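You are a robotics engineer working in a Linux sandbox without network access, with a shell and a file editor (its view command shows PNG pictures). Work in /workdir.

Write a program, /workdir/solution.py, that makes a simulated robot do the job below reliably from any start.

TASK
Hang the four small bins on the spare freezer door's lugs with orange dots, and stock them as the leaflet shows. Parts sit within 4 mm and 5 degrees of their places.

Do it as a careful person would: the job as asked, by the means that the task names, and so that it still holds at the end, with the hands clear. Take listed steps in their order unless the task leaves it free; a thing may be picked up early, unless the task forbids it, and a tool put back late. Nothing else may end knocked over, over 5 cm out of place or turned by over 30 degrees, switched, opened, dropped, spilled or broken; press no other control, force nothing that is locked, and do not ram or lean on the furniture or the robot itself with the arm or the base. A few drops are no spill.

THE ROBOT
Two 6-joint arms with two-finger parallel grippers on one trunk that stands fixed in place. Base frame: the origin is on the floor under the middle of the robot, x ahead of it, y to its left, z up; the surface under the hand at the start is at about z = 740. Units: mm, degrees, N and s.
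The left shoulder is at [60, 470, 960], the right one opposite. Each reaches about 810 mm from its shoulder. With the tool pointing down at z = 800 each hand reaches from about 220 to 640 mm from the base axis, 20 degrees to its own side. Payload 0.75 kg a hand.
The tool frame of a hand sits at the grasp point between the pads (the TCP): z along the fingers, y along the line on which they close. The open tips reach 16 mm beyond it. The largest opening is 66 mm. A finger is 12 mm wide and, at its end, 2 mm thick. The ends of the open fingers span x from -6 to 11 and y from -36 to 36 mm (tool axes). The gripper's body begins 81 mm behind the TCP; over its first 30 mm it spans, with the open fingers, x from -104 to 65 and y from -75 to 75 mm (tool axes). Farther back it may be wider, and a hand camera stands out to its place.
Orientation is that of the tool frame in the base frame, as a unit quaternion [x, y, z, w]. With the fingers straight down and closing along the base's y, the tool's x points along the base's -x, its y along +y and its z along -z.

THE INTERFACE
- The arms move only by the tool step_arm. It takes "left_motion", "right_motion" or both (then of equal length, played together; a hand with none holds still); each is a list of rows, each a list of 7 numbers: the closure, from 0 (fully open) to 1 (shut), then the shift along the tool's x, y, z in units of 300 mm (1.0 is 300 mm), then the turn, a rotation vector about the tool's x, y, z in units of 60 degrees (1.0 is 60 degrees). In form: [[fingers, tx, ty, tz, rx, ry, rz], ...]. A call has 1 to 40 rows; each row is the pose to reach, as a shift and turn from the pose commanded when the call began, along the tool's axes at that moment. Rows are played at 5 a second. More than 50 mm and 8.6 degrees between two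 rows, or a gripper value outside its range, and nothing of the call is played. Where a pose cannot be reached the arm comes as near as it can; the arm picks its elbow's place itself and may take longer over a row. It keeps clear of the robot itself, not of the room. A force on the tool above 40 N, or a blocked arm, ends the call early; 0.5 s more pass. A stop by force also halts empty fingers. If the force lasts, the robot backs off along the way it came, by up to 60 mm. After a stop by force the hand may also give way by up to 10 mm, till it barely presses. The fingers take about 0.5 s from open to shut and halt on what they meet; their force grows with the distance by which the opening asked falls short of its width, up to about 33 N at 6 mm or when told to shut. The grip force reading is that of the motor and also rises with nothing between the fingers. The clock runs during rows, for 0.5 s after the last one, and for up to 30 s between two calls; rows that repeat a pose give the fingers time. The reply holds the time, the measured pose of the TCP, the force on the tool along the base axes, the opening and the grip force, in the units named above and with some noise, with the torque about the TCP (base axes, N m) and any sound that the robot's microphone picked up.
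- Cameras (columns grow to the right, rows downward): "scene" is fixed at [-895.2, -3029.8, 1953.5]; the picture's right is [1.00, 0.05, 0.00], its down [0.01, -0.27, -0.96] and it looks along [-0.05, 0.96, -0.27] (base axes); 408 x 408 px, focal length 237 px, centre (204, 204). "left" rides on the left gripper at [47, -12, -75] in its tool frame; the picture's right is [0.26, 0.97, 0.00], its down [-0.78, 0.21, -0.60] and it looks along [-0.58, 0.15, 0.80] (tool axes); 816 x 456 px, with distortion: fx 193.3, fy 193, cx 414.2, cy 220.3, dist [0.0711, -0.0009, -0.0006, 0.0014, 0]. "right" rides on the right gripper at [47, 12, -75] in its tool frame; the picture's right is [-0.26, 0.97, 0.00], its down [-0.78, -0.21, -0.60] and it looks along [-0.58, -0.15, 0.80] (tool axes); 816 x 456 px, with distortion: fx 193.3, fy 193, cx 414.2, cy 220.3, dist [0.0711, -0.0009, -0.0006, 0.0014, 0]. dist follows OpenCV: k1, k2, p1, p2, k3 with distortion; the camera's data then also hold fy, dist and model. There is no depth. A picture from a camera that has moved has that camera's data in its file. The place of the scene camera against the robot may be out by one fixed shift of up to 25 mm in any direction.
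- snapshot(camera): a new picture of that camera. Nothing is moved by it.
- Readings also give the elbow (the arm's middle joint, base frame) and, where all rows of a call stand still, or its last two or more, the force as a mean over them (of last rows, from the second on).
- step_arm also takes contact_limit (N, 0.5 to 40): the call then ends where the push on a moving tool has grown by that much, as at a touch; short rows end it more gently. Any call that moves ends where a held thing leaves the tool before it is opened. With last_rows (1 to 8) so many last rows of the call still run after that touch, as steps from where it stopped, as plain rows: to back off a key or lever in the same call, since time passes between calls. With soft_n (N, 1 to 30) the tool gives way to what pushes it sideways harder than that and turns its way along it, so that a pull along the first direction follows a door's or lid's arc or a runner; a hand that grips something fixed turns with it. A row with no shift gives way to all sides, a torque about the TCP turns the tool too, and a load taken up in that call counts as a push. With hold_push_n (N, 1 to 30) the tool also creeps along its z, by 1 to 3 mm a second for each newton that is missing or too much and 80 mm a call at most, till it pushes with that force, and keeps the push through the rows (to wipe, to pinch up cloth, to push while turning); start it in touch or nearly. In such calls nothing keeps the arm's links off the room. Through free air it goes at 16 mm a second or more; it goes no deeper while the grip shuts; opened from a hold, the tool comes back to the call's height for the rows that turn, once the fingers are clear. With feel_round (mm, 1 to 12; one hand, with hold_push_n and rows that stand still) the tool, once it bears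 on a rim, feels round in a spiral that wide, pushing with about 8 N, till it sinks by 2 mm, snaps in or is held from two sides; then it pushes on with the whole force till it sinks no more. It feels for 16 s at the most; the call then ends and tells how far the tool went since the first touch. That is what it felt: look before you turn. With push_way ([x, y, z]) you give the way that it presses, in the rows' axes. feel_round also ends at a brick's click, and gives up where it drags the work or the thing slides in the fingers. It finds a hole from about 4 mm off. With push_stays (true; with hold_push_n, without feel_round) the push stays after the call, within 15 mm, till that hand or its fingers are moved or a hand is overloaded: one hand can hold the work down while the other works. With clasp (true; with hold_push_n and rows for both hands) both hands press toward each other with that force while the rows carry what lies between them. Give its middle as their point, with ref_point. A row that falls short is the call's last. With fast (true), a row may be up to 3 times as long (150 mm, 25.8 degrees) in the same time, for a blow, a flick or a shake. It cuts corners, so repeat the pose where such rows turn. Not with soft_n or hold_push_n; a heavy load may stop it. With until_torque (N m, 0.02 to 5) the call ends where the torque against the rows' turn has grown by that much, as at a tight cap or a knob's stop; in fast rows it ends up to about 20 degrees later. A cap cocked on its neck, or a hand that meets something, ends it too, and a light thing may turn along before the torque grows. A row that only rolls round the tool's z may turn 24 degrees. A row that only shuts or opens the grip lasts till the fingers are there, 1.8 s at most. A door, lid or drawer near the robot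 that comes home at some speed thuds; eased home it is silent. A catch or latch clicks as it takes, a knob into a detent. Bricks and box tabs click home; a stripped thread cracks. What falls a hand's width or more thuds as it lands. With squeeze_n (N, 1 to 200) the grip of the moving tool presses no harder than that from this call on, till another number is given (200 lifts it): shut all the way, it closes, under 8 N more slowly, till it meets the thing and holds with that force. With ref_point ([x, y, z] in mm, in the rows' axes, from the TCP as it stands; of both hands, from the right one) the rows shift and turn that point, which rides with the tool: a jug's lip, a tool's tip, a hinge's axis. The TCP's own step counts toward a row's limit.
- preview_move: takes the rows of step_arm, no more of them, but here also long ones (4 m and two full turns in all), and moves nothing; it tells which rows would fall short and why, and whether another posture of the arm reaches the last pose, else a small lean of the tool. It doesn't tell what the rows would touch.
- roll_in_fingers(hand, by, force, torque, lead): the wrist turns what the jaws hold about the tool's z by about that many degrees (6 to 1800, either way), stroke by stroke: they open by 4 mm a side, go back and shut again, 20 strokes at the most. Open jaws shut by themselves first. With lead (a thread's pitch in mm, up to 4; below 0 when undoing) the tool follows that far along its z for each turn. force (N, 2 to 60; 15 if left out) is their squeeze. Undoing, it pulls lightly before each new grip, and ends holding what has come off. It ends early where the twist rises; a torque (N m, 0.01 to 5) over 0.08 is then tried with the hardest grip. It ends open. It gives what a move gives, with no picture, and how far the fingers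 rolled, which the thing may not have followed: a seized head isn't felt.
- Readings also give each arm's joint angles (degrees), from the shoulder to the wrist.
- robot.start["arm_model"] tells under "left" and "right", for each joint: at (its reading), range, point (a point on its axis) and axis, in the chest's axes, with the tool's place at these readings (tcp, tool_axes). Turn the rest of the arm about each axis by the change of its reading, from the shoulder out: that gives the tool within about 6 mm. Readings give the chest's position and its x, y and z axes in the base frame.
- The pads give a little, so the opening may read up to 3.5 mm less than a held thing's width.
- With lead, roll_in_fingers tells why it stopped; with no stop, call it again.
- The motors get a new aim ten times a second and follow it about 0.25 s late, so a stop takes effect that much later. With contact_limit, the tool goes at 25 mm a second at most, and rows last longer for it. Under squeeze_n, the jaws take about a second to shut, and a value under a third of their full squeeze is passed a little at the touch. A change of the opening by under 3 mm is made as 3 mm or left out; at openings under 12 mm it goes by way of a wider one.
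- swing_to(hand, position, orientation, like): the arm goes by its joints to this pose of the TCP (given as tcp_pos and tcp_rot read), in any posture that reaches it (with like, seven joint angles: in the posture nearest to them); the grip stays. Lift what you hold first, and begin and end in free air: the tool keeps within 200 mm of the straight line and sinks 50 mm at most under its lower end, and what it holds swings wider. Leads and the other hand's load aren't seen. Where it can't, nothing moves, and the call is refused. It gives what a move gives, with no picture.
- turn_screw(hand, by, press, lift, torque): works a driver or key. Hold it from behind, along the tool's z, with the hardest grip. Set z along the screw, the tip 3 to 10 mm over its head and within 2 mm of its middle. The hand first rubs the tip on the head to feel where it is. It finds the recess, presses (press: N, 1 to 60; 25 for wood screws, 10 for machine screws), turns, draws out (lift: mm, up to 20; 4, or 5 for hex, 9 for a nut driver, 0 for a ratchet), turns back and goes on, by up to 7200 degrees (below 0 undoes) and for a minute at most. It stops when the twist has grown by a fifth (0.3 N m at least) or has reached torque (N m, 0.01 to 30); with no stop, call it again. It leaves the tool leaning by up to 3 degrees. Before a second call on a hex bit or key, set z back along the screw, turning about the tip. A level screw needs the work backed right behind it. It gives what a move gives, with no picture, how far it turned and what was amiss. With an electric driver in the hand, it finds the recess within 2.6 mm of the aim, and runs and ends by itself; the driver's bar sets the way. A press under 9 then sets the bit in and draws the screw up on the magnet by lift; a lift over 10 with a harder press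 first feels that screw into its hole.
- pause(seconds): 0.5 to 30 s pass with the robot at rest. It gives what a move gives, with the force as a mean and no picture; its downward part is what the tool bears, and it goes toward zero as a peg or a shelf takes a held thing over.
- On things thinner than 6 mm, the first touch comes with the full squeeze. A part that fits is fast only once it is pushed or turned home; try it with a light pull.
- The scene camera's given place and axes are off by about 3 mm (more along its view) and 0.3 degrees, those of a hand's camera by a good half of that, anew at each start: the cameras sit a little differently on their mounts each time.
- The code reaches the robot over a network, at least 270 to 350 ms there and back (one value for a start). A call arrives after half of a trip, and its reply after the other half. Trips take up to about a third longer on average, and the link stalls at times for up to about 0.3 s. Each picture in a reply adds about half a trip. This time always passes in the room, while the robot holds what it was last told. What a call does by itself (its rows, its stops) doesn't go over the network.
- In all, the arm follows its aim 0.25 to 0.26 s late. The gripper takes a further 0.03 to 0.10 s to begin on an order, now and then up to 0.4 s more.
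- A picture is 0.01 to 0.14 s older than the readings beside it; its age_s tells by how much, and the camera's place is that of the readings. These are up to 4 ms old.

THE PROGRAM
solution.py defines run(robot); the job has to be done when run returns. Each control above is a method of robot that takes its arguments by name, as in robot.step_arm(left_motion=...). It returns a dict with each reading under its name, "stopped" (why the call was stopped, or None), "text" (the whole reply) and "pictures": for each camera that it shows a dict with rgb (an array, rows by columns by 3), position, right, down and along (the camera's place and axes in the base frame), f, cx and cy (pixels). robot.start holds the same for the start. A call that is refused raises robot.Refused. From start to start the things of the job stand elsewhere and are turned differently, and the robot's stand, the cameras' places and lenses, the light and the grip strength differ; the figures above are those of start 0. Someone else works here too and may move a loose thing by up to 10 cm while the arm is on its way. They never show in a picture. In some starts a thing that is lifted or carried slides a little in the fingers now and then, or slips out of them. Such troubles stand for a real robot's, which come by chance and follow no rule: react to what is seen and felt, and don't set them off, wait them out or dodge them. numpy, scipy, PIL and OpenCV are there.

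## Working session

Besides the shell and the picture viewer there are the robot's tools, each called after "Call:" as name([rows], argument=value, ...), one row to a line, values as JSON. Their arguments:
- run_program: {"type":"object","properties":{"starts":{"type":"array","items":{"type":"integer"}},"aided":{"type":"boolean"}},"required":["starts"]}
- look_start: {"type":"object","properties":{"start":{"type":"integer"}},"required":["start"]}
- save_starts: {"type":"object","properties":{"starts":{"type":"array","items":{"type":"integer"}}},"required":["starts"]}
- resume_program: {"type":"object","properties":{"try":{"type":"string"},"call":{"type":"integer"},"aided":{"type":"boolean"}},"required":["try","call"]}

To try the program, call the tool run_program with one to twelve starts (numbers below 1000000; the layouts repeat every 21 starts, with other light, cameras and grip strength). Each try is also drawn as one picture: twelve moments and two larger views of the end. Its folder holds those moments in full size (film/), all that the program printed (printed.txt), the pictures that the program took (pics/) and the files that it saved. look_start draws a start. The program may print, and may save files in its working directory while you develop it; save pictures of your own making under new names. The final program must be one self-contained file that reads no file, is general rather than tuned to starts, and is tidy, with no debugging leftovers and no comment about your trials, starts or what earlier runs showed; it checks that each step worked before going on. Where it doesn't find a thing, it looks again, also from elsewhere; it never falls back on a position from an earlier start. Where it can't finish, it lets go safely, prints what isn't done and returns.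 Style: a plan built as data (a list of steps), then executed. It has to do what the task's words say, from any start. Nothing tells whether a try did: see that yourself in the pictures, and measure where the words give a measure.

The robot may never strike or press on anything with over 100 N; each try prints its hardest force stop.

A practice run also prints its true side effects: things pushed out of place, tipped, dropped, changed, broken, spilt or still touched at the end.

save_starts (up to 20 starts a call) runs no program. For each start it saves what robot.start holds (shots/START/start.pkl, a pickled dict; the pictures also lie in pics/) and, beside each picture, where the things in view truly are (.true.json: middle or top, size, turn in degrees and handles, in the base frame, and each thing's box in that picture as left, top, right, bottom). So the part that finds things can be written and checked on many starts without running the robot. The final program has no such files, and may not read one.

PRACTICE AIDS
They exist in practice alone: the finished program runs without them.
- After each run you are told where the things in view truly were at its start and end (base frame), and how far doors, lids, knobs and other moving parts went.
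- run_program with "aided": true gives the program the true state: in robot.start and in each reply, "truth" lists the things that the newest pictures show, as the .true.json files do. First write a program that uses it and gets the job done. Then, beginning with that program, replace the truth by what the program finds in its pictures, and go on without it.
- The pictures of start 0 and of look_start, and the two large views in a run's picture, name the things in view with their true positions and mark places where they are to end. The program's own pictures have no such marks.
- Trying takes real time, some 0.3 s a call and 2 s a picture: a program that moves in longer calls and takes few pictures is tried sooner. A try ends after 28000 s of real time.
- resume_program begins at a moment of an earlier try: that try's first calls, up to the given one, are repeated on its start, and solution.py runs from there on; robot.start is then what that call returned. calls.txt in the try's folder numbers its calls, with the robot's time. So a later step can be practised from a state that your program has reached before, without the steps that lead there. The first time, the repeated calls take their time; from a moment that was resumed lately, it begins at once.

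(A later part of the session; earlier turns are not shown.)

```bash
cd /workdir; wc -l src/*.py dev/*.py | tail -80; cat src/a_geo.py src/b_solid.py src/c_shape.py
```

```text
   441 src/i_job.py
   110 dev/a_geo_old.py
    24 dev/arm0.py
    20 dev/ba1.py
    48 dev/ba2.py
    29 dev/base.py
     7 dev/build.py
    26 dev/cam.py
     9 dev/d9.py
    18 dev/e1.py
    13 dev/e2.py
    14 dev/e3.py
     7 dev/e4.py
    19 dev/ex1.py
    10 dev/ex10.py
    23 dev/ex11.py
    12 dev/ex12.py
    29 dev/ex2.py
    25 dev/ex3.py
    15 dev/ex4.py
    19 dev/ex5.py
    12 dev/ex6.py
    12 dev/ex7.py
     7 dev/ex8.py
     8 dev/ex9.py
    10 dev/f1.py
    18 dev/f2.py
    26 dev/fake.py
    11 dev/fing.py
     6 dev/full.py
    32 dev/g1.py
    25 dev/g2.py
    41 dev/k1.py
    45 dev/k2.py
    23 dev/k3.py
    41 dev/k4.py
    39 dev/k5.py
     9 dev/k6.py
     8 dev/k7.py
    46 dev/kin.py
    11 dev/leaf.py
    17 dev/leaf2.py
    12 dev/mont.py
    21 dev/mv.py
    37 dev/p1.py
    22 dev/p2.py
    17 dev/p4.py
    18 dev/p5.py
     9 dev/p6.py
    18 dev/p7.py
    24 dev/p8.py
    10 dev/q.py
    12 dev/q2.py
    19 dev/r1.py
    27 dev/r2.py
    11 dev/recal.py
    20 dev/rect1.py
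    19 dev/rv.py
    22 dev/s1.py
   112 dev/spy.py
     9 dev/sv.py
    16 dev/t1.py
    21 dev/t10.py
    36 dev/t11.py
    11 dev/t12.py
    18 dev/t2.py
    47 dev/t3.py
    14 dev/t4.py
    19 dev/t5.py
    11 dev/t6.py
    10 dev/t7.py
     8 dev/t8.py
    20 dev/t9.py
    30 dev/truepose.py
    10 dev/z1.py
     8 dev/z2.py
     6 dev/z3.py
    11 dev/z4.py
    12 dev/z5.py
  3242 total
import collections
import contextlib
import copy
import functools
import itertools
import weakref

import cv2
import numpy as np
from scipy.optimize import least_squares
from scipy.sparse.csgraph import dijkstra
from scipy.spatial import ConvexHull
from scipy.spatial.transform import Rotation

inv = np.linalg.inv
norm = np.linalg.norm


class Trouble(Exception):
    """A step did not work."""


# ---------------------------------------------------------------- geometry

def shift(*xyz):
    """Pose that only moves, by x, y, z."""
    pose = np.eye(4)
    pose[:3, 3] = np.ravel(xyz)
    return pose


def turn(axis, degrees):
    """Pose (or poses) that only turns about the axis 'x', 'y' or 'z'."""
    k = "xyz".index(axis)
    i, j = (k + 1) % 3, (k + 2) % 3
    cos, sin = np.cos(np.radians(degrees)), np.sin(np.radians(degrees))
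    pose = np.zeros(np.shape(degrees) + (4, 4))
    pose[..., k, k] = pose[..., 3, 3] = 1
    pose[..., i, i], pose[..., i, j], pose[..., j, i], pose[..., j, j] = cos, -sin, sin, cos
    return pose


def twist(six):
    """Pose from a shift in mm and a rotation vector in degrees."""
    pose = shift(six[:3])
    pose[:3, :3] = cv2.Rodrigues(np.radians(np.asarray(six[3:6], float)))[0]
    return pose


def untwist(pose):
    return np.r_[pose[:3, 3], Rotation.from_matrix(pose[:3, :3]).as_rotvec(degrees=True)]


def apply(pose, points):
    """Points carried by a pose, or by each of several poses."""
    moved = np.asarray(points, float) @ np.swapaxes(pose[..., :3, :3], -1, -2)
    return moved + (pose[:3, 3] if pose.ndim == 2 else pose[:, None, :3, 3])


def unit(vectors):
    return vectors / np.maximum(norm(vectors, axis=-1, keepdims=True), 1e-9)


def ramp(value, low, high):
    return np.clip((value - low) / (high - low), 0, 1)


def aim(position, heading, pitch, roll=0.0):
    """Tool pose; pitch 0 points down, pitch 90 points level along the heading."""
    return shift(position) @ turn("z", heading) @ turn("y", 180 - pitch) @ turn("z", roll)


def heading_of(pose):
    return np.degrees(np.arctan2(pose[1, 0], pose[0, 0]))


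def tilt_of(pose):
    return np.degrees(np.arccos(np.clip(pose[2, 2], -1, 1)))


# -------------------------------------------------------------- kinematics

SHOULDER = {"left": np.array([60.0, 470, 960]), "right": np.array([60.0, -470, 960])}
MIRROR = {"left": -1, "right": 1}
JOINT_AXES = "zyyzyz"
LINKS = [shift(link) for link in
         [(0, 0, 0), (0, 0, 0), (60, 0, 300), (0, 0, 200), (0, 0, 100), (0, 0, 0)]]
WRIST_TO_TCP = 199.5
JOINT_LOW = np.array([-165, -98, 22, -168, 12, -168])
JOINT_HIGH = np.array([165, 66, 170, 168, 120, 168])


def chain(hand, joints):
    """Frames of the six joints and of the tool, for one or several sets of joint angles."""
    pose, frames = shift(SHOULDER[hand]), []
    for axis, link, angle in zip(JOINT_AXES, LINKS, np.transpose(joints)):
        pose = pose @ link @ turn(axis, angle * MIRROR[hand] if axis == "z" else angle)
        frames.append(pose)
    return frames + [pose @ shift(0, 0, WRIST_TO_TCP)]


def forward(hand, joints):
    return chain(hand, joints)[-1]


def inverse(hand, pose):
    """Joint angles for one or several tool poses, elbow up and wrist unflipped; NaN if out of reach."""
    x, y, z = np.moveaxis(pose[..., :3, 3] - WRIST_TO_TCP * pose[..., :3, 2] - SHOULDER[hand], -1, 0)
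    upper, fore, knee = np.hypot(60, 300), 300.0, np.arctan2(60, 300)
    cosine = (x * x + y * y + z * z - upper ** 2 - fore ** 2) / (2 * upper * fore)
    bend = np.arccos(np.where(abs(cosine) > 1, np.nan, cosine))
    yaw = np.arctan2(y, x)
    lean = np.arctan2(np.hypot(x, y), z) - knee - np.arctan2(fore * np.sin(bend), upper + fore * np.cos(bend))
    rest = turn("y", -np.degrees(lean + bend + knee)) @ turn("z", -np.degrees(yaw)) @ pose
    side = MIRROR[hand]
    return np.degrees(np.stack([side * yaw, lean, bend + knee, side * np.arctan2(rest[..., 1, 2], rest[..., 0, 2]),
                                np.arccos(np.clip(rest[..., 2, 2], -1, 1)),
                                side * np.arctan2(rest[..., 2, 1], -rest[..., 2, 0])], axis=-1))


def joint_room(joints):
    """Degrees left to the nearest joint limit; negative beyond one."""
    return np.nan_to_num(np.minimum(joints - JOINT_LOW, JOINT_HIGH - joints).min(axis=-1), nan=-99.0)
from a_geo import *

# ------------------------------------------------------------------ solids


def spaced(a, b, spacing, ends=False):
    """Points along a line."""
    count = max(1, round(norm(np.subtract(b, a)) / spacing))
    shares = np.linspace(0, 1, count + 1) if ends else (np.arange(count) + 0.5) / count
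    return np.asarray(a) + shares[:, None] * np.subtract(b, a)


class Solid:
    """Convex body round the given corners."""

    def __init__(self, corners):
        self.hull = ConvexHull(np.asarray(corners, float))
        self.corners = self.hull.points[self.hull.vertices]
        self.planes = np.unique(self.hull.equations.round(5), axis=0)

    def moved(self, pose):
        other = object.__new__(Solid)
        other.corners, other.planes = apply(pose, self.corners), self.planes @ inv(pose)
        return other

    def edges(self):
        """Both ends and both face normals of each edge."""
        normals = self.hull.equations[:, :3]
        for face, neighbours in enumerate(self.hull.neighbors):
            for k, other in enumerate(neighbours):
                if other > face and normals[face] @ normals[other] < 0.9999:
                    a, b = self.hull.points[np.delete(self.hull.simplices[face], k)]
                    yield a, b, normals[face], normals[other]

    def skin(self, spacing):
        """Points all over the surface."""
        points = [self.corners] + [spaced(a, b, spacing) for a, b, _, _ in self.edges()]
        for a, b, c in self.hull.points[self.hull.simplices]:
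            count = int(max(norm(b - a), norm(c - a)) / spacing) + 1
            points += [spaced(a + (b - a) * s, a + (c - a) * s, spacing)
                       for s in np.linspace(0, 1, count + 1)[1:]]
        points = np.vstack(points)
        return points[np.unique((points / (0.7 * spacing)).round(), axis=0, return_index=True)[1]]

    def gap(self, points):
        """Distance of the points from the solid (never too large); negative inside."""
        return (points @ self.planes[:, :3].T + self.planes[:, 3]).max(axis=-1)

    def hides(self, eye, points, margin=0.0):
        """Which points lie behind the solid, grown by the margin, as seen from the eye."""
        start = self.planes[:, :3] @ eye + self.planes[:, 3] - margin
        rate = (points - eye) @ self.planes[:, :3].T + 1e-9
        share = -start / rate
        enter = np.where(rate < 0, share, 0).max(axis=-1)
        return np.maximum(enter, 0) < np.where(rate > 0, share, 1).min(axis=-1).clip(max=1)


def block(x, y, z):
    """Box between the given pairs of bounds."""
    return Solid(list(itertools.product(x, y, z)))


def rod(a, b, radius, sides=12):
    """Prism round the line from a to b."""
    across = np.linalg.svd([np.subtract(b, a)])[2][1:]
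    angles = np.arange(sides) * 2 * np.pi / sides
    ring = radius * np.c_[np.cos(angles), np.sin(angles)] @ across
    return Solid(np.vstack([ring + a, ring + b]))


def least_gap(points, solids, far=60.0):
    """Smallest distance between the points and the solids, up to far."""
    points = points.reshape(-1, 3)
    low, high = points.min(axis=0), points.max(axis=0)
    for solid in solids:
        start, end = solid.corners.min(axis=0) - max(far, 0), solid.corners.max(axis=0) + max(far, 0)
        if (start < high).all() and (end > low).all():
            near = points[((points > start) & (points < end)).all(axis=1)]
            if len(near):
                far = min(far, solid.gap(near).min())
    return far


# The hand, in the tool's frame. A finger's y counts outward from the inner face of its tip.
FULL_OPENING = 66.0
FINGER = [Solid([(x, y, z) for x, ys, z in [(-2, (0, 2.5), 16), (9, (0, 2.5), 16), (18, (4.5, 20.5), -39),
                                            (-16, (4.5,), -39), (-23, (25.5,), -46),
                                            (-22, (6.5, 26), -60), (19, (6.5, 25), -60)] for y in ys]),
          Solid([(x, y, z) for xs, z in [((0, 18), -41), ((0, 25), -49), ((-22, 25), -57),
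                                         ((-22, 19), -81)] for x in xs for y in (6.5, 25)])]
PALM = [block((-30, 30), (-75, 75), (-111, -81)), block((30, 66), (-34, 34), (-110, -68)),
        block((-104, -30), (-24, 24), (-145, -88)), block((-38, 38), (-36, 36), (-225, -111))]
PADS = (3.5, 0, 9)    # where the fingers bear on a thing
FINGER_SKIN = np.vstack([FINGER[0].skin(8), FINGER[1].skin(16)])
PALM_SKIN = np.vstack([part.skin(17) for part in PALM])
FOREARM_SKIN = rod((0, 0, 0), (0, 0, 100), 40, 6).skin(35)


def finger_poses(opening):
    return [shift(0, side * opening / 2, 0) @ np.diag([1.0, side, 1, 1]) for side in (1, -1)]


@functools.lru_cache(64)
def hand_skin(opening):
    return np.vstack([apply(pose, FINGER_SKIN) for pose in finger_poses(opening)] + [PALM_SKIN])
from b_solid import *

# ------------------------------------------------------------------ things

BLUE, ORANGE, YELLOW, GREEN, PURPLE, GREY = range(6)


def edge_marks(solid, tint, along=None):
    """Marks on a solid's edges: point, direction, two face normals, outward way and tint."""
    return [np.r_[point, unit(b - a), first, second, first + second, tint]
            for a, b, first, second in solid.edges()
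            if along is None or abs(unit(b - a) @ unit(along)) > 0.99
            for point in spaced(a, b, 4)]


def print_marks(a, b, normal, outward, tint):
    """Marks on the border of a colour printed on a face."""
    return [np.r_[point, unit(np.subtract(b, a)), normal, 0, 0, 0, outward, tint]
            for point in spaced(a, b, 4)]


def patches(xs, ys, zs, normal, tint, sign=1):
    """Spots of known colour: point, normal, tint, and whether they have it (1) or lack it (-1)."""
    return [np.r_[point, normal, tint, sign] for point in itertools.product(xs, ys, zs)]


class Shape:
    """A kind of thing. Its origin is under its middle; x points into the door when in place."""

    def __init__(self, name, size, tint, heart, symmetry, solids, marks, coat, width, squeeze, give=0.0):
        self.name, self.size, self.tint, self.symmetry = name, np.array(size, float), tint, symmetry
        self.solids, self.marks, self.coat = solids, np.array(marks), np.array(coat)
        self.heart = heart    # a point that shows the tint from most sides
        self.skin = np.vstack([solid.skin(14) for solid in solids])
        self.middle = shift(0, 0, size[2] / 2)
        self.width = width    # the least and the greatest opening of fingers that hold it
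        self.squeeze = squeeze    # the grip (N) that it bears, which makes it thinner by give (mm)
        self.gripped = copy.copy(self)
        self.gripped.marks = self.marks * np.r_[1 - give / size[0], np.ones(15)]

    def apart(self, a, b):
        """How far two poses of this shape differ: the larger of mm between the middles, and degrees."""
        move = inv(a @ self.middle) @ b @ self.middle
        period = self.symmetry or 1e-3
        return max(norm(move[:3, 3]), tilt_of(move), abs((heading_of(move) + period / 2) % period - period / 2))


def bin_shape():
    corner = [(-30.5 - 8.3 * np.sin(a), 79 + 8.3 * np.cos(a), 56.7) for a in np.linspace(0, np.pi / 2, 4)]
    half = np.array([(-11, 87.3, 56.7)] + corner)
    rim = np.vstack([half, half[::-1] * [1, -1, 1]])
    marks, coat = [], []
    for a, b in zip(rim, rim[1:]):
        marks += edge_marks(rod(a, b, 3), BLUE, along=b - a)
        coat += [np.r_[point, 0, 0, 0, BLUE, 1] for point in spaced(a, b, 12) if norm(b - a) > 8]
    walls = [block((-40, 42), (-88, 88), (0, 3)), block((-42, -36), (-90, 90), (0, 60)),
             block((39, 42), (-88, 88), (0, 60))]
    for side in (1, -1):
        ys = (side * 88, side * 96.5)
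        marks += edge_marks(block((5, 30), ys, (49, 54)), BLUE)
        marks += edge_marks(block((23, 30), ys, (37, 49)), BLUE, along=np.array([0, 0, 1]))
        coat += patches((9, 17, 26), [side * 92], [52], (0, 0, 0), BLUE)
        coat += patches((-3, 37), [side * 87], [56.7], (0, 0, 0), BLUE, -1)
        walls += [block((-40, 42), (side * 85, side * 88), (0, 60)), block((5, 30), ys, (49, 54))]
    coat += patches((-52, -25), (-60, -20, 20, 60), [56.7], (0, 0, 0), BLUE, -1)
    return Shape("bin", (84, 193, 60), BLUE, (-38.8, 0, 56.7), 360, walls, marks, coat, (1.2, 8), 200)


def can_shape():
    label = rod((0, 0, 37), (0, 0, 87.3), 26, 40)
    marks, coat = edge_marks(label, ORANGE, along=np.array([0, 0, 1])), []
    for a, b, first, second in label.edges():
        if abs(a[2] - b[2]) < 1:
            side, cap = sorted((first, second), key=lambda normal: abs(normal[2]))
            marks += print_marks(a, b, side, cap, ORANGE)
            if cap[2] > 0:
                marks += print_marks(*(np.array([a, b]) * [0.965, 0.965, 0] + [0, 0, 97.8]), cap, side, GREY)
    for angle in np.radians(np.arange(0, 360, 30)):
        x, y = np.cos(angle), np.sin(angle)
        coat += patches([26 * x], [26 * y], (46, 74, 82), (x, y, 0), ORANGE)
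        coat += patches([18 * x], [18 * y], [98], (0, 0, 1), ORANGE, -1)
    body = rod((0, 0, 0), (0, 0, 98), 26.3, 16)
    return Shape("can", (52, 52, 98), ORANGE, (0, 0, 62), 0, [body], marks, coat, (42, 55), 24)


def pack_shape(name, size, tint, band=None):
    x, y, z = size[0] / 2, size[1] / 2, size[2]
    body = block((-x, x), (-y, y), (0, z))
    xs, ys = np.linspace(4 - x, x - 4, 3), np.linspace(4 - y, y - 4, 6)
    marks = edge_marks(block((0.35 - x, x - 0.35), (0.35 - y, y - 0.35), (1, z - 0.8)), tint)
    coat = patches(xs, ys, [z], (0, 0, 1), tint)
    for side in (1, -1):
        coat += patches(xs, [side * y], (25, z - 35, z - 8), (0, side, 0), tint)
        if band:
            coat += patches([side * x], ys, (20, band - 8), (side, 0, 0), tint)
            coat += patches([side * x], ys[[0, -1]], (band + 4, z - 4), (side, 0, 0), GREEN)
            for height, way in ((band, -1), (z - 0.9, 1)):
                marks += print_marks((side * x, -y, height), (side * x, y, height), (side, 0, 0),
                                     (-0.01 * side, 0, way), GREEN)
        else:
            coat += patches([side * x], ys, [z - 5], (side, 0, 0), tint)
    return Shape(name, size, tint, (0, 0, 50), 180, [body], marks, coat, (2 * x - 8, 2 * x + 14), 15, 2.0)


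BIN, CAN = bin_shape(), can_shape()
CARTON = pack_shape("carton", (42, 76, 92), YELLOW, band=64.3)
BOX = pack_shape("box", (46, 158, 98), PURPLE)

# The door, in its own frame (see DOT_SITES).
LUG_HEIGHTS = 95.0 + 45.0 * np.arange(8)
DOOR_BODY = ([block((44, 90), (-240, 240), (0, 482))]
             + [block((0, 44), ys, (0, 482)) for ys in ((-224, -206), (-9, 9), (206, 224))])
DOOR_PARTS = ([block((14, 44), (-224, 224), (458, 482)), block((30, 44), (-224, 224), (0, 50))]
              + [block((-56, 174), ys, (0, 24)) for ys in ((-216, -170), (170, 216))]
              + [block((10, 23), ys, (z - 5, z + 5)) for z in LUG_HEIGHTS
                 for ys in ((-206, -197.5), (-17.5, 17.5), (197.5, 206))])


class Thing:
    """One bin, can, carton or box, and where it was last seen."""

    def __init__(self, shape, pose):
        self.shape, self.pose = shape, pose
        self.home = pose    # where it last stood on the table
        self.step = None    # the step that has put it on the door

    @property
    def solids(self):
        return [solid.moved(self.pose) for solid in self.shape.solids]
```

```bash
cd /workdir; cat src/g_arm.py
```

```text
from f_fit import *

# ------------------------------------------------------------------ motion

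LINK_MASSES = np.array([0.8, 0.8, 0.32, 0.41, 0.12, 0.6])    # kg
LINK_MIDDLES = [(0, 0, 0), (20, 0, 220), (0, 0, 105), (0, 0, 50), (0, 0, 40), (0, 0, 85)]
SAG = np.array([0, 0.17, 0.19, 0.9, 0.5, 0])                 # degrees for each N m
FRICTION = np.array([0.25, 0, 0.4, 0.2, 0.13, 0.25])         # degrees
LOAD_FRICTION = np.array([0, 0.09, 0, 0, 0, 0])              # degrees for each N m
AMPLE = 12.0                                                 # mm of room beyond which more is no better
JUMP = np.array([0.2, 0.2, 0.25, 0.4, 0.4, 0.4])             # degrees, the least that a joint moves


def gravity_torques(hand, joints):
    frames = chain(hand, joints)[:6]
    middles = np.array([apply(frame, middle) for frame, middle in zip(frames, LINK_MIDDLES)])
    torques = []
    for k, (frame, axis) in enumerate(zip(frames, JOINT_AXES)):
        moment = np.cross(LINK_MASSES[k:] @ (middles[k:] - frame[:3, 3]), [0, 0, -9.81e-3])
        torques.append(moment @ (frame[:3, 2] * MIRROR[hand] if axis == "z" else frame[:3, 1]))
    return np.array(torques)


def roomy(hand, joints):
    """Whether a posture is far from the joints' limits and has the wrist well before the shoulder."""
    frames = chain(hand, joints)
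    ahead = (frames[4][:3, 3] - SHOULDER[hand]) @ frames[0][:3, 0]
    return joint_room(joints) > 3 and joints[2] > 35 and ahead > 110


def joint_line(a, b, step):
    count = max(1, int(np.ceil(np.abs(b - a).max() / step)))
    return a + np.linspace(0, 1, count + 1)[1:, None] * (b - a)


class Arm:
    """One arm, driven so that its true tool, not its command, gets where it is sent."""

    def __init__(self, robot, hand):
        self.robot, self.hand = robot, hand
        self.note(robot.start)
        self.calibration = Calibration(hand, self.read_tool, robot.start["pictures"][hand])
        self.closure, self.command = 0.0, None
        self.bias, self.drag = np.zeros(6), np.zeros(6)    # learnt changes to sag and friction
        self.held, self.hold = None, None    # the thing in the hand, and its pose in the tool's frame
        self.grasp, self.trail = None, []    # the last grasp, and the postures since it was in free air

    def note(self, reply):
        self.read_tool = shift(reply[f"{self.hand}_tcp_pos"])
        self.read_tool[:3, :3] = Rotation.from_quat(reply[f"{self.hand}_tcp_rot"]).as_matrix()
        self.joints = inverse(self.hand, self.read_tool)
        if np.isnan(self.joints).any():
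            self.joints = np.delete(reply[f"{self.hand}_joint angles"], 2)
        self.opening = reply[f"{self.hand}_grip_width"]

    @property
    def tool(self):
        return self.calibration.tool(self.joints)

    def look(self):
        picture = self.robot.snapshot(camera=self.hand)["pictures"][self.hand]
        view = View(picture, self.calibration, self.opening)
        self.joints = view.joints
        return view

    def lead(self, joints, way):
        """The command that brings the joints here against sag and friction, moving the given way."""
        torques = gravity_torques(self.hand, joints)
        friction = FRICTION + LOAD_FRICTION * abs(torques) + self.drag
        return joints + way * friction - SAG * torques + self.bias

    def take_over(self):
        """Make the commanded pose a known one."""
        command = self.lead(self.joints, 0)
        pose = forward(self.hand, command)
        self.note(self.robot.swing_to(
            hand=self.hand, position=pose[:3, 3].tolist(), like=np.insert(command, 2, 0).tolist(),
            orientation=Rotation.from_matrix(pose[:3, :3]).as_quat().tolist()))
        self.command = command

    def send(self, commands, **options):
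        """Play commanded joint angles, one set to a row."""
        for first in range(0, len(commands), 40):
            part = commands[first:first + 40]
            steps = inv(forward(self.hand, self.command)) @ forward(self.hand, np.array(part))
            rows = [[self.closure] + (untwist(step) / np.repeat([300, 60], 3)).tolist() for step in steps]
            reply = self.robot.step_arm(**{f"{self.hand}_motion": rows}, **options)
            self.note(reply)
            self.command = part[-1]
            astray = abs(np.delete(reply[f"{self.hand}_joint angles"], 2) - self.command).max() > 12
            if reply["stopped"] or astray:
                self.command = None
                raise Trouble(f"the {self.hand} arm was stopped: {reply['stopped'] or 'it left its path'}")

    def follow(self, path, speed, free=True):
        """Follow a path of joint angles at so many mm a row; in free air, learn what it fell short."""
        if self.command is None:
            self.take_over()
        last, way, commands = self.joints, np.zeros(6), [self.command]
        for joints in path:
            way = np.clip(way + (joints - last) / 0.1, -1, 1)
            commands += list(joint_line(commands[-1], self.lead(joints, way), 0.5))
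            last = joints
        tools = forward(self.hand, np.array(commands))
        steps = np.array([untwist(step) for step in inv(tools[:-1]) @ tools[1:]])
        lengths = np.max([norm(steps[:, :3], axis=1), 5.5 * norm(steps[:, 3:], axis=1),
                          5 * abs(np.diff(commands, axis=0)).max(axis=1)], axis=0)
        reached = np.r_[0, np.cumsum(lengths + 1e-6)]
        count = int(reached[-1] / speed) + (4 if reached[-1] > 3 * speed else 2)
        rates = np.minimum(np.minimum(np.arange(count), np.arange(count)[::-1]) + 1, 3)
        marks = np.cumsum(rates) / rates.sum() * reached[-1]
        rows = np.transpose([np.interp(marks, reached, angles) for angles in np.transpose(commands)])
        self.send(list(rows) + [rows[-1]] * 2 + [self.lead(last, 0)])
        if free:
            short = np.clip(last - self.joints, -0.6, 0.6)
            self.bias = np.clip(self.bias + 0.5 * short * abs(way), -0.9, 0.9)
            self.drag = np.clip(self.drag + 0.15 * short * way, -0.5 * FRICTION - 0.1, 0.5)

    def line(self, start, goal, step=8.0):
        """Joint angles along a straight way of the tool; None if it leaves the arm's range."""
        move = untwist(inv(start) @ goal)
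        count = int(max(norm(move[:3]), 4 * norm(move[3:])) / step) + 1
        path = self.calibration.joints(start @ np.array([twist(move * k / count) for k in range(count + 1)]))
        if joint_room(path[1:]).min() > -5 and abs(np.diff(path, axis=0)).max() < 3 * step:
            return path[1:]
        return None

    def glide(self, *goals, speed=10.0, free=True):
        """Go straight from goal to goal."""
        lines = [self.line(start, goal) for start, goal in zip((self.tool,) + goals, goals)]
        if any(line is None for line in lines):
            raise Trouble(f"the {self.hand} arm cannot go straight to its goal")
        self.trail += [self.joints] + list(np.vstack(lines))[:-1]
        self.follow(np.vstack(lines), speed, free)

    def withdraw(self, goal, speed):
        """Go straight to a goal from which there is no need to back out."""
        try:
            self.glide(goal, speed=speed)
        finally:
            self.trail = []

    def retrace(self):
        """Back out along the way by which the hand has glided in."""
        trail, self.trail = self.trail, []
        if trail:
            self.follow(trail[::-1], 8, free=False)

    def settle(self, goal, point=(0, 0, 0), tolerance=1.0, heights=0.3, tries=6):
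        """Bring a point of the tool to its goal. Joints move in jumps, so as few as can be are moved."""
        weights = np.array([1, 1, heights, 0.5, 0.5, 0.5])    # for each mm along x, y, z and each degree

        def miss(joints):
            tool = self.calibration.tool(joints)
            return weights * np.r_[apply(tool, point) - apply(goal, point), untwist(inv(goal) @ tool)[3:]]

        def correction(chosen):
            step = np.zeros(6)
            step[list(chosen)] = np.linalg.lstsq(rates[:, chosen], -now, rcond=0.01)[0]
            too_fine = np.maximum(JUMP - abs(step), 0)[list(chosen)] * norm(rates[:, chosen], axis=0)
            return np.sum((now + rates @ step) ** 2) + np.sum(0.2 + too_fine ** 2), list(step)

        for _ in range(tries):
            now = miss(self.joints)
            if norm(now) < tolerance:
                break
            if norm(now) > 25:
                raise Trouble(f"the {self.hand} arm is far from its goal")
            rates = np.transpose([miss(self.joints + step) - now for step in np.eye(6)])
            _, step = min(correction(chosen) for count in range(1, 7)
                          for chosen in itertools.combinations(range(6), count))
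            self.follow([self.joints + step], 10)
        return norm(miss(self.joints))

    def grip(self, opening, squeeze=200, rows=3):
        """Set the fingers to an opening, or shut them on a thing."""
        if self.command is None:
            self.take_over()
        self.closure = 1 - opening / FULL_OPENING
        self.send([self.command] * rows, squeeze_n=squeeze)

    def grips(self, shape):
        """Whether the shut fingers stand as far apart as the shape holds them."""
        return shape.width[0] < self.opening < shape.width[1]

    def clearance(self, path, solids, skin, far=60.0):
        """Least distance of the forearm, and of points that ride with the tool, from the solids."""
        frames = self.calibration.frames(np.atleast_2d(path))
        far = least_gap(apply(frames[3], FOREARM_SKIN), solids, far)
        return least_gap(apply(frames[6], skin), solids, far)

    def easiest(self, runs, costs, solids, opening, least):
        """Value and index of the best of several runs of tool poses, each with its tightest first.

        The value is the room (mm) that the hand has, less the cost and less for joints near their limits.
        """
        paths = self.calibration.joints(runs)
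        limits = joint_room(paths).min(axis=1)
        costs = costs + 0.5 * np.maximum(14 - limits, 0)
        best, skin = (-np.inf, None), hand_skin(opening)
        for k in np.argsort(costs):
            needed = max(least, best[0] + costs[k])
            if (limits[k] >= min(least, 0) and needed < AMPLE
                    and least_gap(apply(runs[k, 0], skin), solids, needed + 0.1) > needed):
                room = self.clearance(paths[k], solids, skin, AMPLE)
                if room > needed:
                    best = (room - costs[k], k)
        return best

    def skin(self):
        """Points on the hand and on what it holds, in the tool's frame."""
        load = [apply(self.hold, self.held.shape.skin)] if self.held else []
        return np.vstack([hand_skin(self.opening)] + load)

    def rise(self, solids, heights=range(0, 121, 15)):
        """Go straight up until the hand, with what it holds, is well clear of the solids."""
        best, tool, skin = (-np.inf, None), self.tool, self.skin()
        for height in heights:
            path = self.line(tool, shift(0, 0, height) @ tool)
            room = -np.inf if path is None else self.clearance(path[-1], solids, skin, 24)
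            if room < best[0] - 3:
                break
            if room > best[0] + 2:
                best = (room, path if height else None)
        if best[1] is not None:
            self.follow(best[1], 12)

    def vias(self, start, goal):
        """Postures above, behind and beside the direct way between two postures."""
        for share, back, aside, up in itertools.product(
                (0, 0.33, 0.67, 1), (0, 45, 100, 170), (0, -80, 80), (0, 50, 110, 180)):
            direct = start + share * (goal - start)
            joints = self.calibration.joints(shift(-back, aside, up) @ self.calibration.tool(direct))
            if joint_room(joints) > -99 and (back or up):
                yield np.r_[joints[:3], direct[3:]]
                if not aside and abs(joints - direct).max() < 50:
                    yield joints

    def route(self, goal, solids, margin):
        """The shortest path of joint angles to the goal that keeps off the solids, or None."""
        start, skin = self.joints, self.skin()
        ends = [self.clearance(joints, solids, skin) - 2 for joints in (start, goal)]

        def is_open(a, b):
            path = joint_line(a, b, 1.5)
            needed = np.min([np.full(len(path), margin)] + [
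                gap + margin / 45 * abs(path - end).max(axis=1) for gap, end in zip(ends, (start, goal))], axis=0)
            needed = 2 * (needed // 2)
            return all(self.clearance(path[needed == gap], solids, skin, gap + 1) > gap for gap in np.unique(needed))

        if is_open(start, goal):
            return joint_line(start, goal, 4)
        nodes = np.array([start, goal] + [via for via in self.vias(start, goal) if roomy(self.hand, via)
                                          and self.clearance(via, solids, skin, margin + 6) > margin + 5])
        lengths = norm((nodes[:, None] - nodes) * [1, 1, 1, 0.5, 0.5, 0.3], axis=2) + 3
        lengths[0, 1], checked = np.inf, set()
        for _ in range(150):
            _, before = dijkstra(lengths, indices=0, return_predecessors=True)
            stops = [1]
            while stops[0] > 0:
                stops.insert(0, before[stops[0]])
            if stops[0] < 0:
                return None
            for a, b in zip(stops, stops[1:]):
                if (a, b) not in checked and not is_open(nodes[a], nodes[b]):
                    near = [norm(nodes - nodes[end], axis=1) < (12 if end > 1 else 1) for end in (a, b)]
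                    lengths[np.ix_(*near)] += 25
                    lengths[a, b] = np.inf
                    break
                checked.add((a, b))
            else:
                return np.vstack([joint_line(nodes[a], nodes[b], 4) for a, b in zip(stops, stops[1:])])

    def travel(self, goal, solids):
        """Go to a pose round the solids; the tighter the way, the slower."""
        joints = self.calibration.joints(goal)
        if joint_room(joints) < -5:
            raise Trouble(f"the {self.hand} arm cannot reach its goal")
        self.trail = []
        for margin in 24, 14, 8:
            path = self.route(joints, solids, margin)
            if path is not None:
                return self.follow(path, margin if self.held else 1.3 * margin)
        raise Trouble(f"the {self.hand} arm finds no free way")
```

```bash
cd /workdir; cat src/h_grasp.py
```

```text
from g_arm import *

# ------------------------------------------------------------------ grasps

# The tool's pose on a thing as it is taken and once it is lifted, the openings to come and to go with,
# and how much room (mm) another grasp may have more before it is preferred.
Grasp = collections.namedtuple("Grasp", "pose lifted coming going cost")
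# The poses through which a thing goes, where it comes to rest when let go, and the cost of that way.
Way = collections.namedtuple("Way", "poses rest cost")

BACK_OFF = shift(0, 0, -50)
LEAVING = np.array([shift(0, 0, -12), shift(0, 0, -25), BACK_OFF])
BIN_DEPTH = 1.5       # of a hung bin's origin in the door
HOOK_HEIGHT = 44.0    # of the lugs' middle over a hung bin's underside
FLOOR = 5.0           # of the goods over that underside
RAISED = 21.5         # from where it hangs, a bin's hooks pass between the lugs
DROOP = 1.0           # degrees by which a bin hangs from its one wall
MOST_COCK = 17        # degrees between a pack and the fingers that a shallow grip keeps
RIM = (-36.6, 55.5)   # the inner side and the top of the front rim, from the middle of a bin's floor


def bin_grasps():
    """By a side wall, between the hook and the rounded front corner."""
    for side, pitch, roll in itertools.product((1, -1), range(35, 70, 5), (0, 180)):
        tool = aim((0, side * 86.8, 80), 0, pitch, roll)
        tool = shift(-0.5 - apply(tool, FINGER[0].corners)[:, 0].max(), 0, 0) @ tool
        while FINGER[0].gap(apply(inv(tool), (-30, 0, 60)) * [1, 0, 1] + [0, 6, 0]) > 1:
            tool = shift(0, 0, -0.25) @ tool
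        drooped = shift(tool[:3, 3]) @ turn("x", -DROOP * side) @ shift(-tool[:3, 3]) @ tool
        yield Grasp(tool, drooped, 24, 12.5, 0.15 * (pitch - 35) + 2 * (roll == 0))


def can_grasps():
    """Near the top: only the thin ends of the fingers fit between the cans in a bin."""
    for height, pitch, roll in itertools.product((76, 85, 93), range(0, 75, 5), (0, 180)):
        tool = aim((0, 0, height), 0, pitch, roll) @ shift(-3.5, 0, -9)
        yield Grasp(tool, tool, FULL_OPENING, 56, 0.02 * pitch + 1.5 * (roll > 0) + 0.012 * (height - 76) ** 2)


def pack_grip(shape, cock, bite, lean, offset, roll):
    """Tool pose and width across a pack's thin side, cocked by so many degrees, the far pad biting so deep.

    A cocked hand leans back from the pack, which the arms need to reach the door. The shallower
    the bite, the more of that lean the grip keeps.
    """
    depth, _, height = shape.size
    turned = turn("y", 180 - cock) @ turn("x", lean) @ turn("z", roll)
    lowest = min(apply(turned, [(-2, 0, 16), (9, 0, 16)]), key=lambda corner: corner[2])
    below = depth * np.tan(np.radians(cock)) + bite
    across = turn("y", -cock)[:3, 0]
    width = across @ [depth, 0, below]
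    return shift([-depth / 2, offset, height - below] + across * width / 2 - lowest) @ turned, width


def pack_grasps(shape, bites, offsets=(0,)):
    for (cock, bite), lean, offset, roll in itertools.product(bites, range(-60, 61, 5), offsets, (90, -90)):
        tool, width = pack_grip(shape, cock, bite, lean, offset, roll)
        lifted, _ = pack_grip(shape, min(cock, MOST_COCK), bite, lean, offset, roll)
        yield Grasp(tool, lifted, min(width + 20, FULL_OPENING), shape.size[0] + 16,
                    0.02 * abs(lean) + 0.12 * abs(offset) + 0.25 * max(11 - bite, 0) ** 1.5)


COCKED = ((9, 11), (13, 8), (16, 6))
CARRYING = {BIN: list(bin_grasps()), CAN: list(can_grasps()),
            CARTON: list(pack_grasps(CARTON, COCKED, (-10, 0, 10))), BOX: list(pack_grasps(BOX, COCKED))}
PASSING = {**CARRYING, **{shape: list(pack_grasps(shape, [(0, 28)])) for shape in (CARTON, BOX)}}
NUDGING = {BIN: [grasp._replace(coming=grasp.going) for grasp in CARRYING[BIN]],
           CAN: [grasp._replace(coming=grasp.going) for grasp in CARRYING[CAN] if grasp.pose[2, 2] < -0.5],
           **{shape: list(pack_grasps(shape, [(cock, 6) for cock in range(20, 37, 2)])) for shape in (CARTON, BOX)}}


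def twins(shape, pose):
    """The poses at which a shape looks as it does at this one."""
    return pose @ turn("z", np.arange(0, 360, shape.symmetry or 5))


def ways_in(shape, place):
    """Ways into a place on the door. A pack goes in tilted and stands up when it is let go."""
    if shape is BIN:
        stations = ((-50, RAISED), (-24, RAISED), (0, RAISED), (0, 0))
        return [Way([place @ shift(x, 0, z) for x, z in stations], place, 0)]
    if shape is CAN:
        stations = ((-60, 104), (0, 104), (0, 62), (0, 0))
        return [Way([place @ shift(x, 0, z) @ twin for x, z in stations], place, 0) for twin in twins(CAN, np.eye(4))]
    ways, half = [], shape.size[0] / 2
    for tilt in (0, 4, 8, *range(10, 23)):
        edge = max(-half, RIM[0] + RIM[1] * np.tan(np.radians(tilt)))
        stations = ((RIM[0] - 33, RIM[1] + 16, tilt + 6), (RIM[0] + 12, RIM[1] + 9, tilt + 6), (edge, 0, tilt))
        ways.append(Way([place @ shift(x, 0, z) @ turn("y", -angle) @ shift(half, 0, 0) for x, z, angle in stations],
                        place @ shift(edge + half, 0, 0), 0.15 * tilt + 1.5 * (edge + half)))
    return ways


def ways_down(shape, pose):
    return [Way([twin @ shift(0, 0, 30), twin], twin, 0) for twin in twins(shape, pose)]
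```

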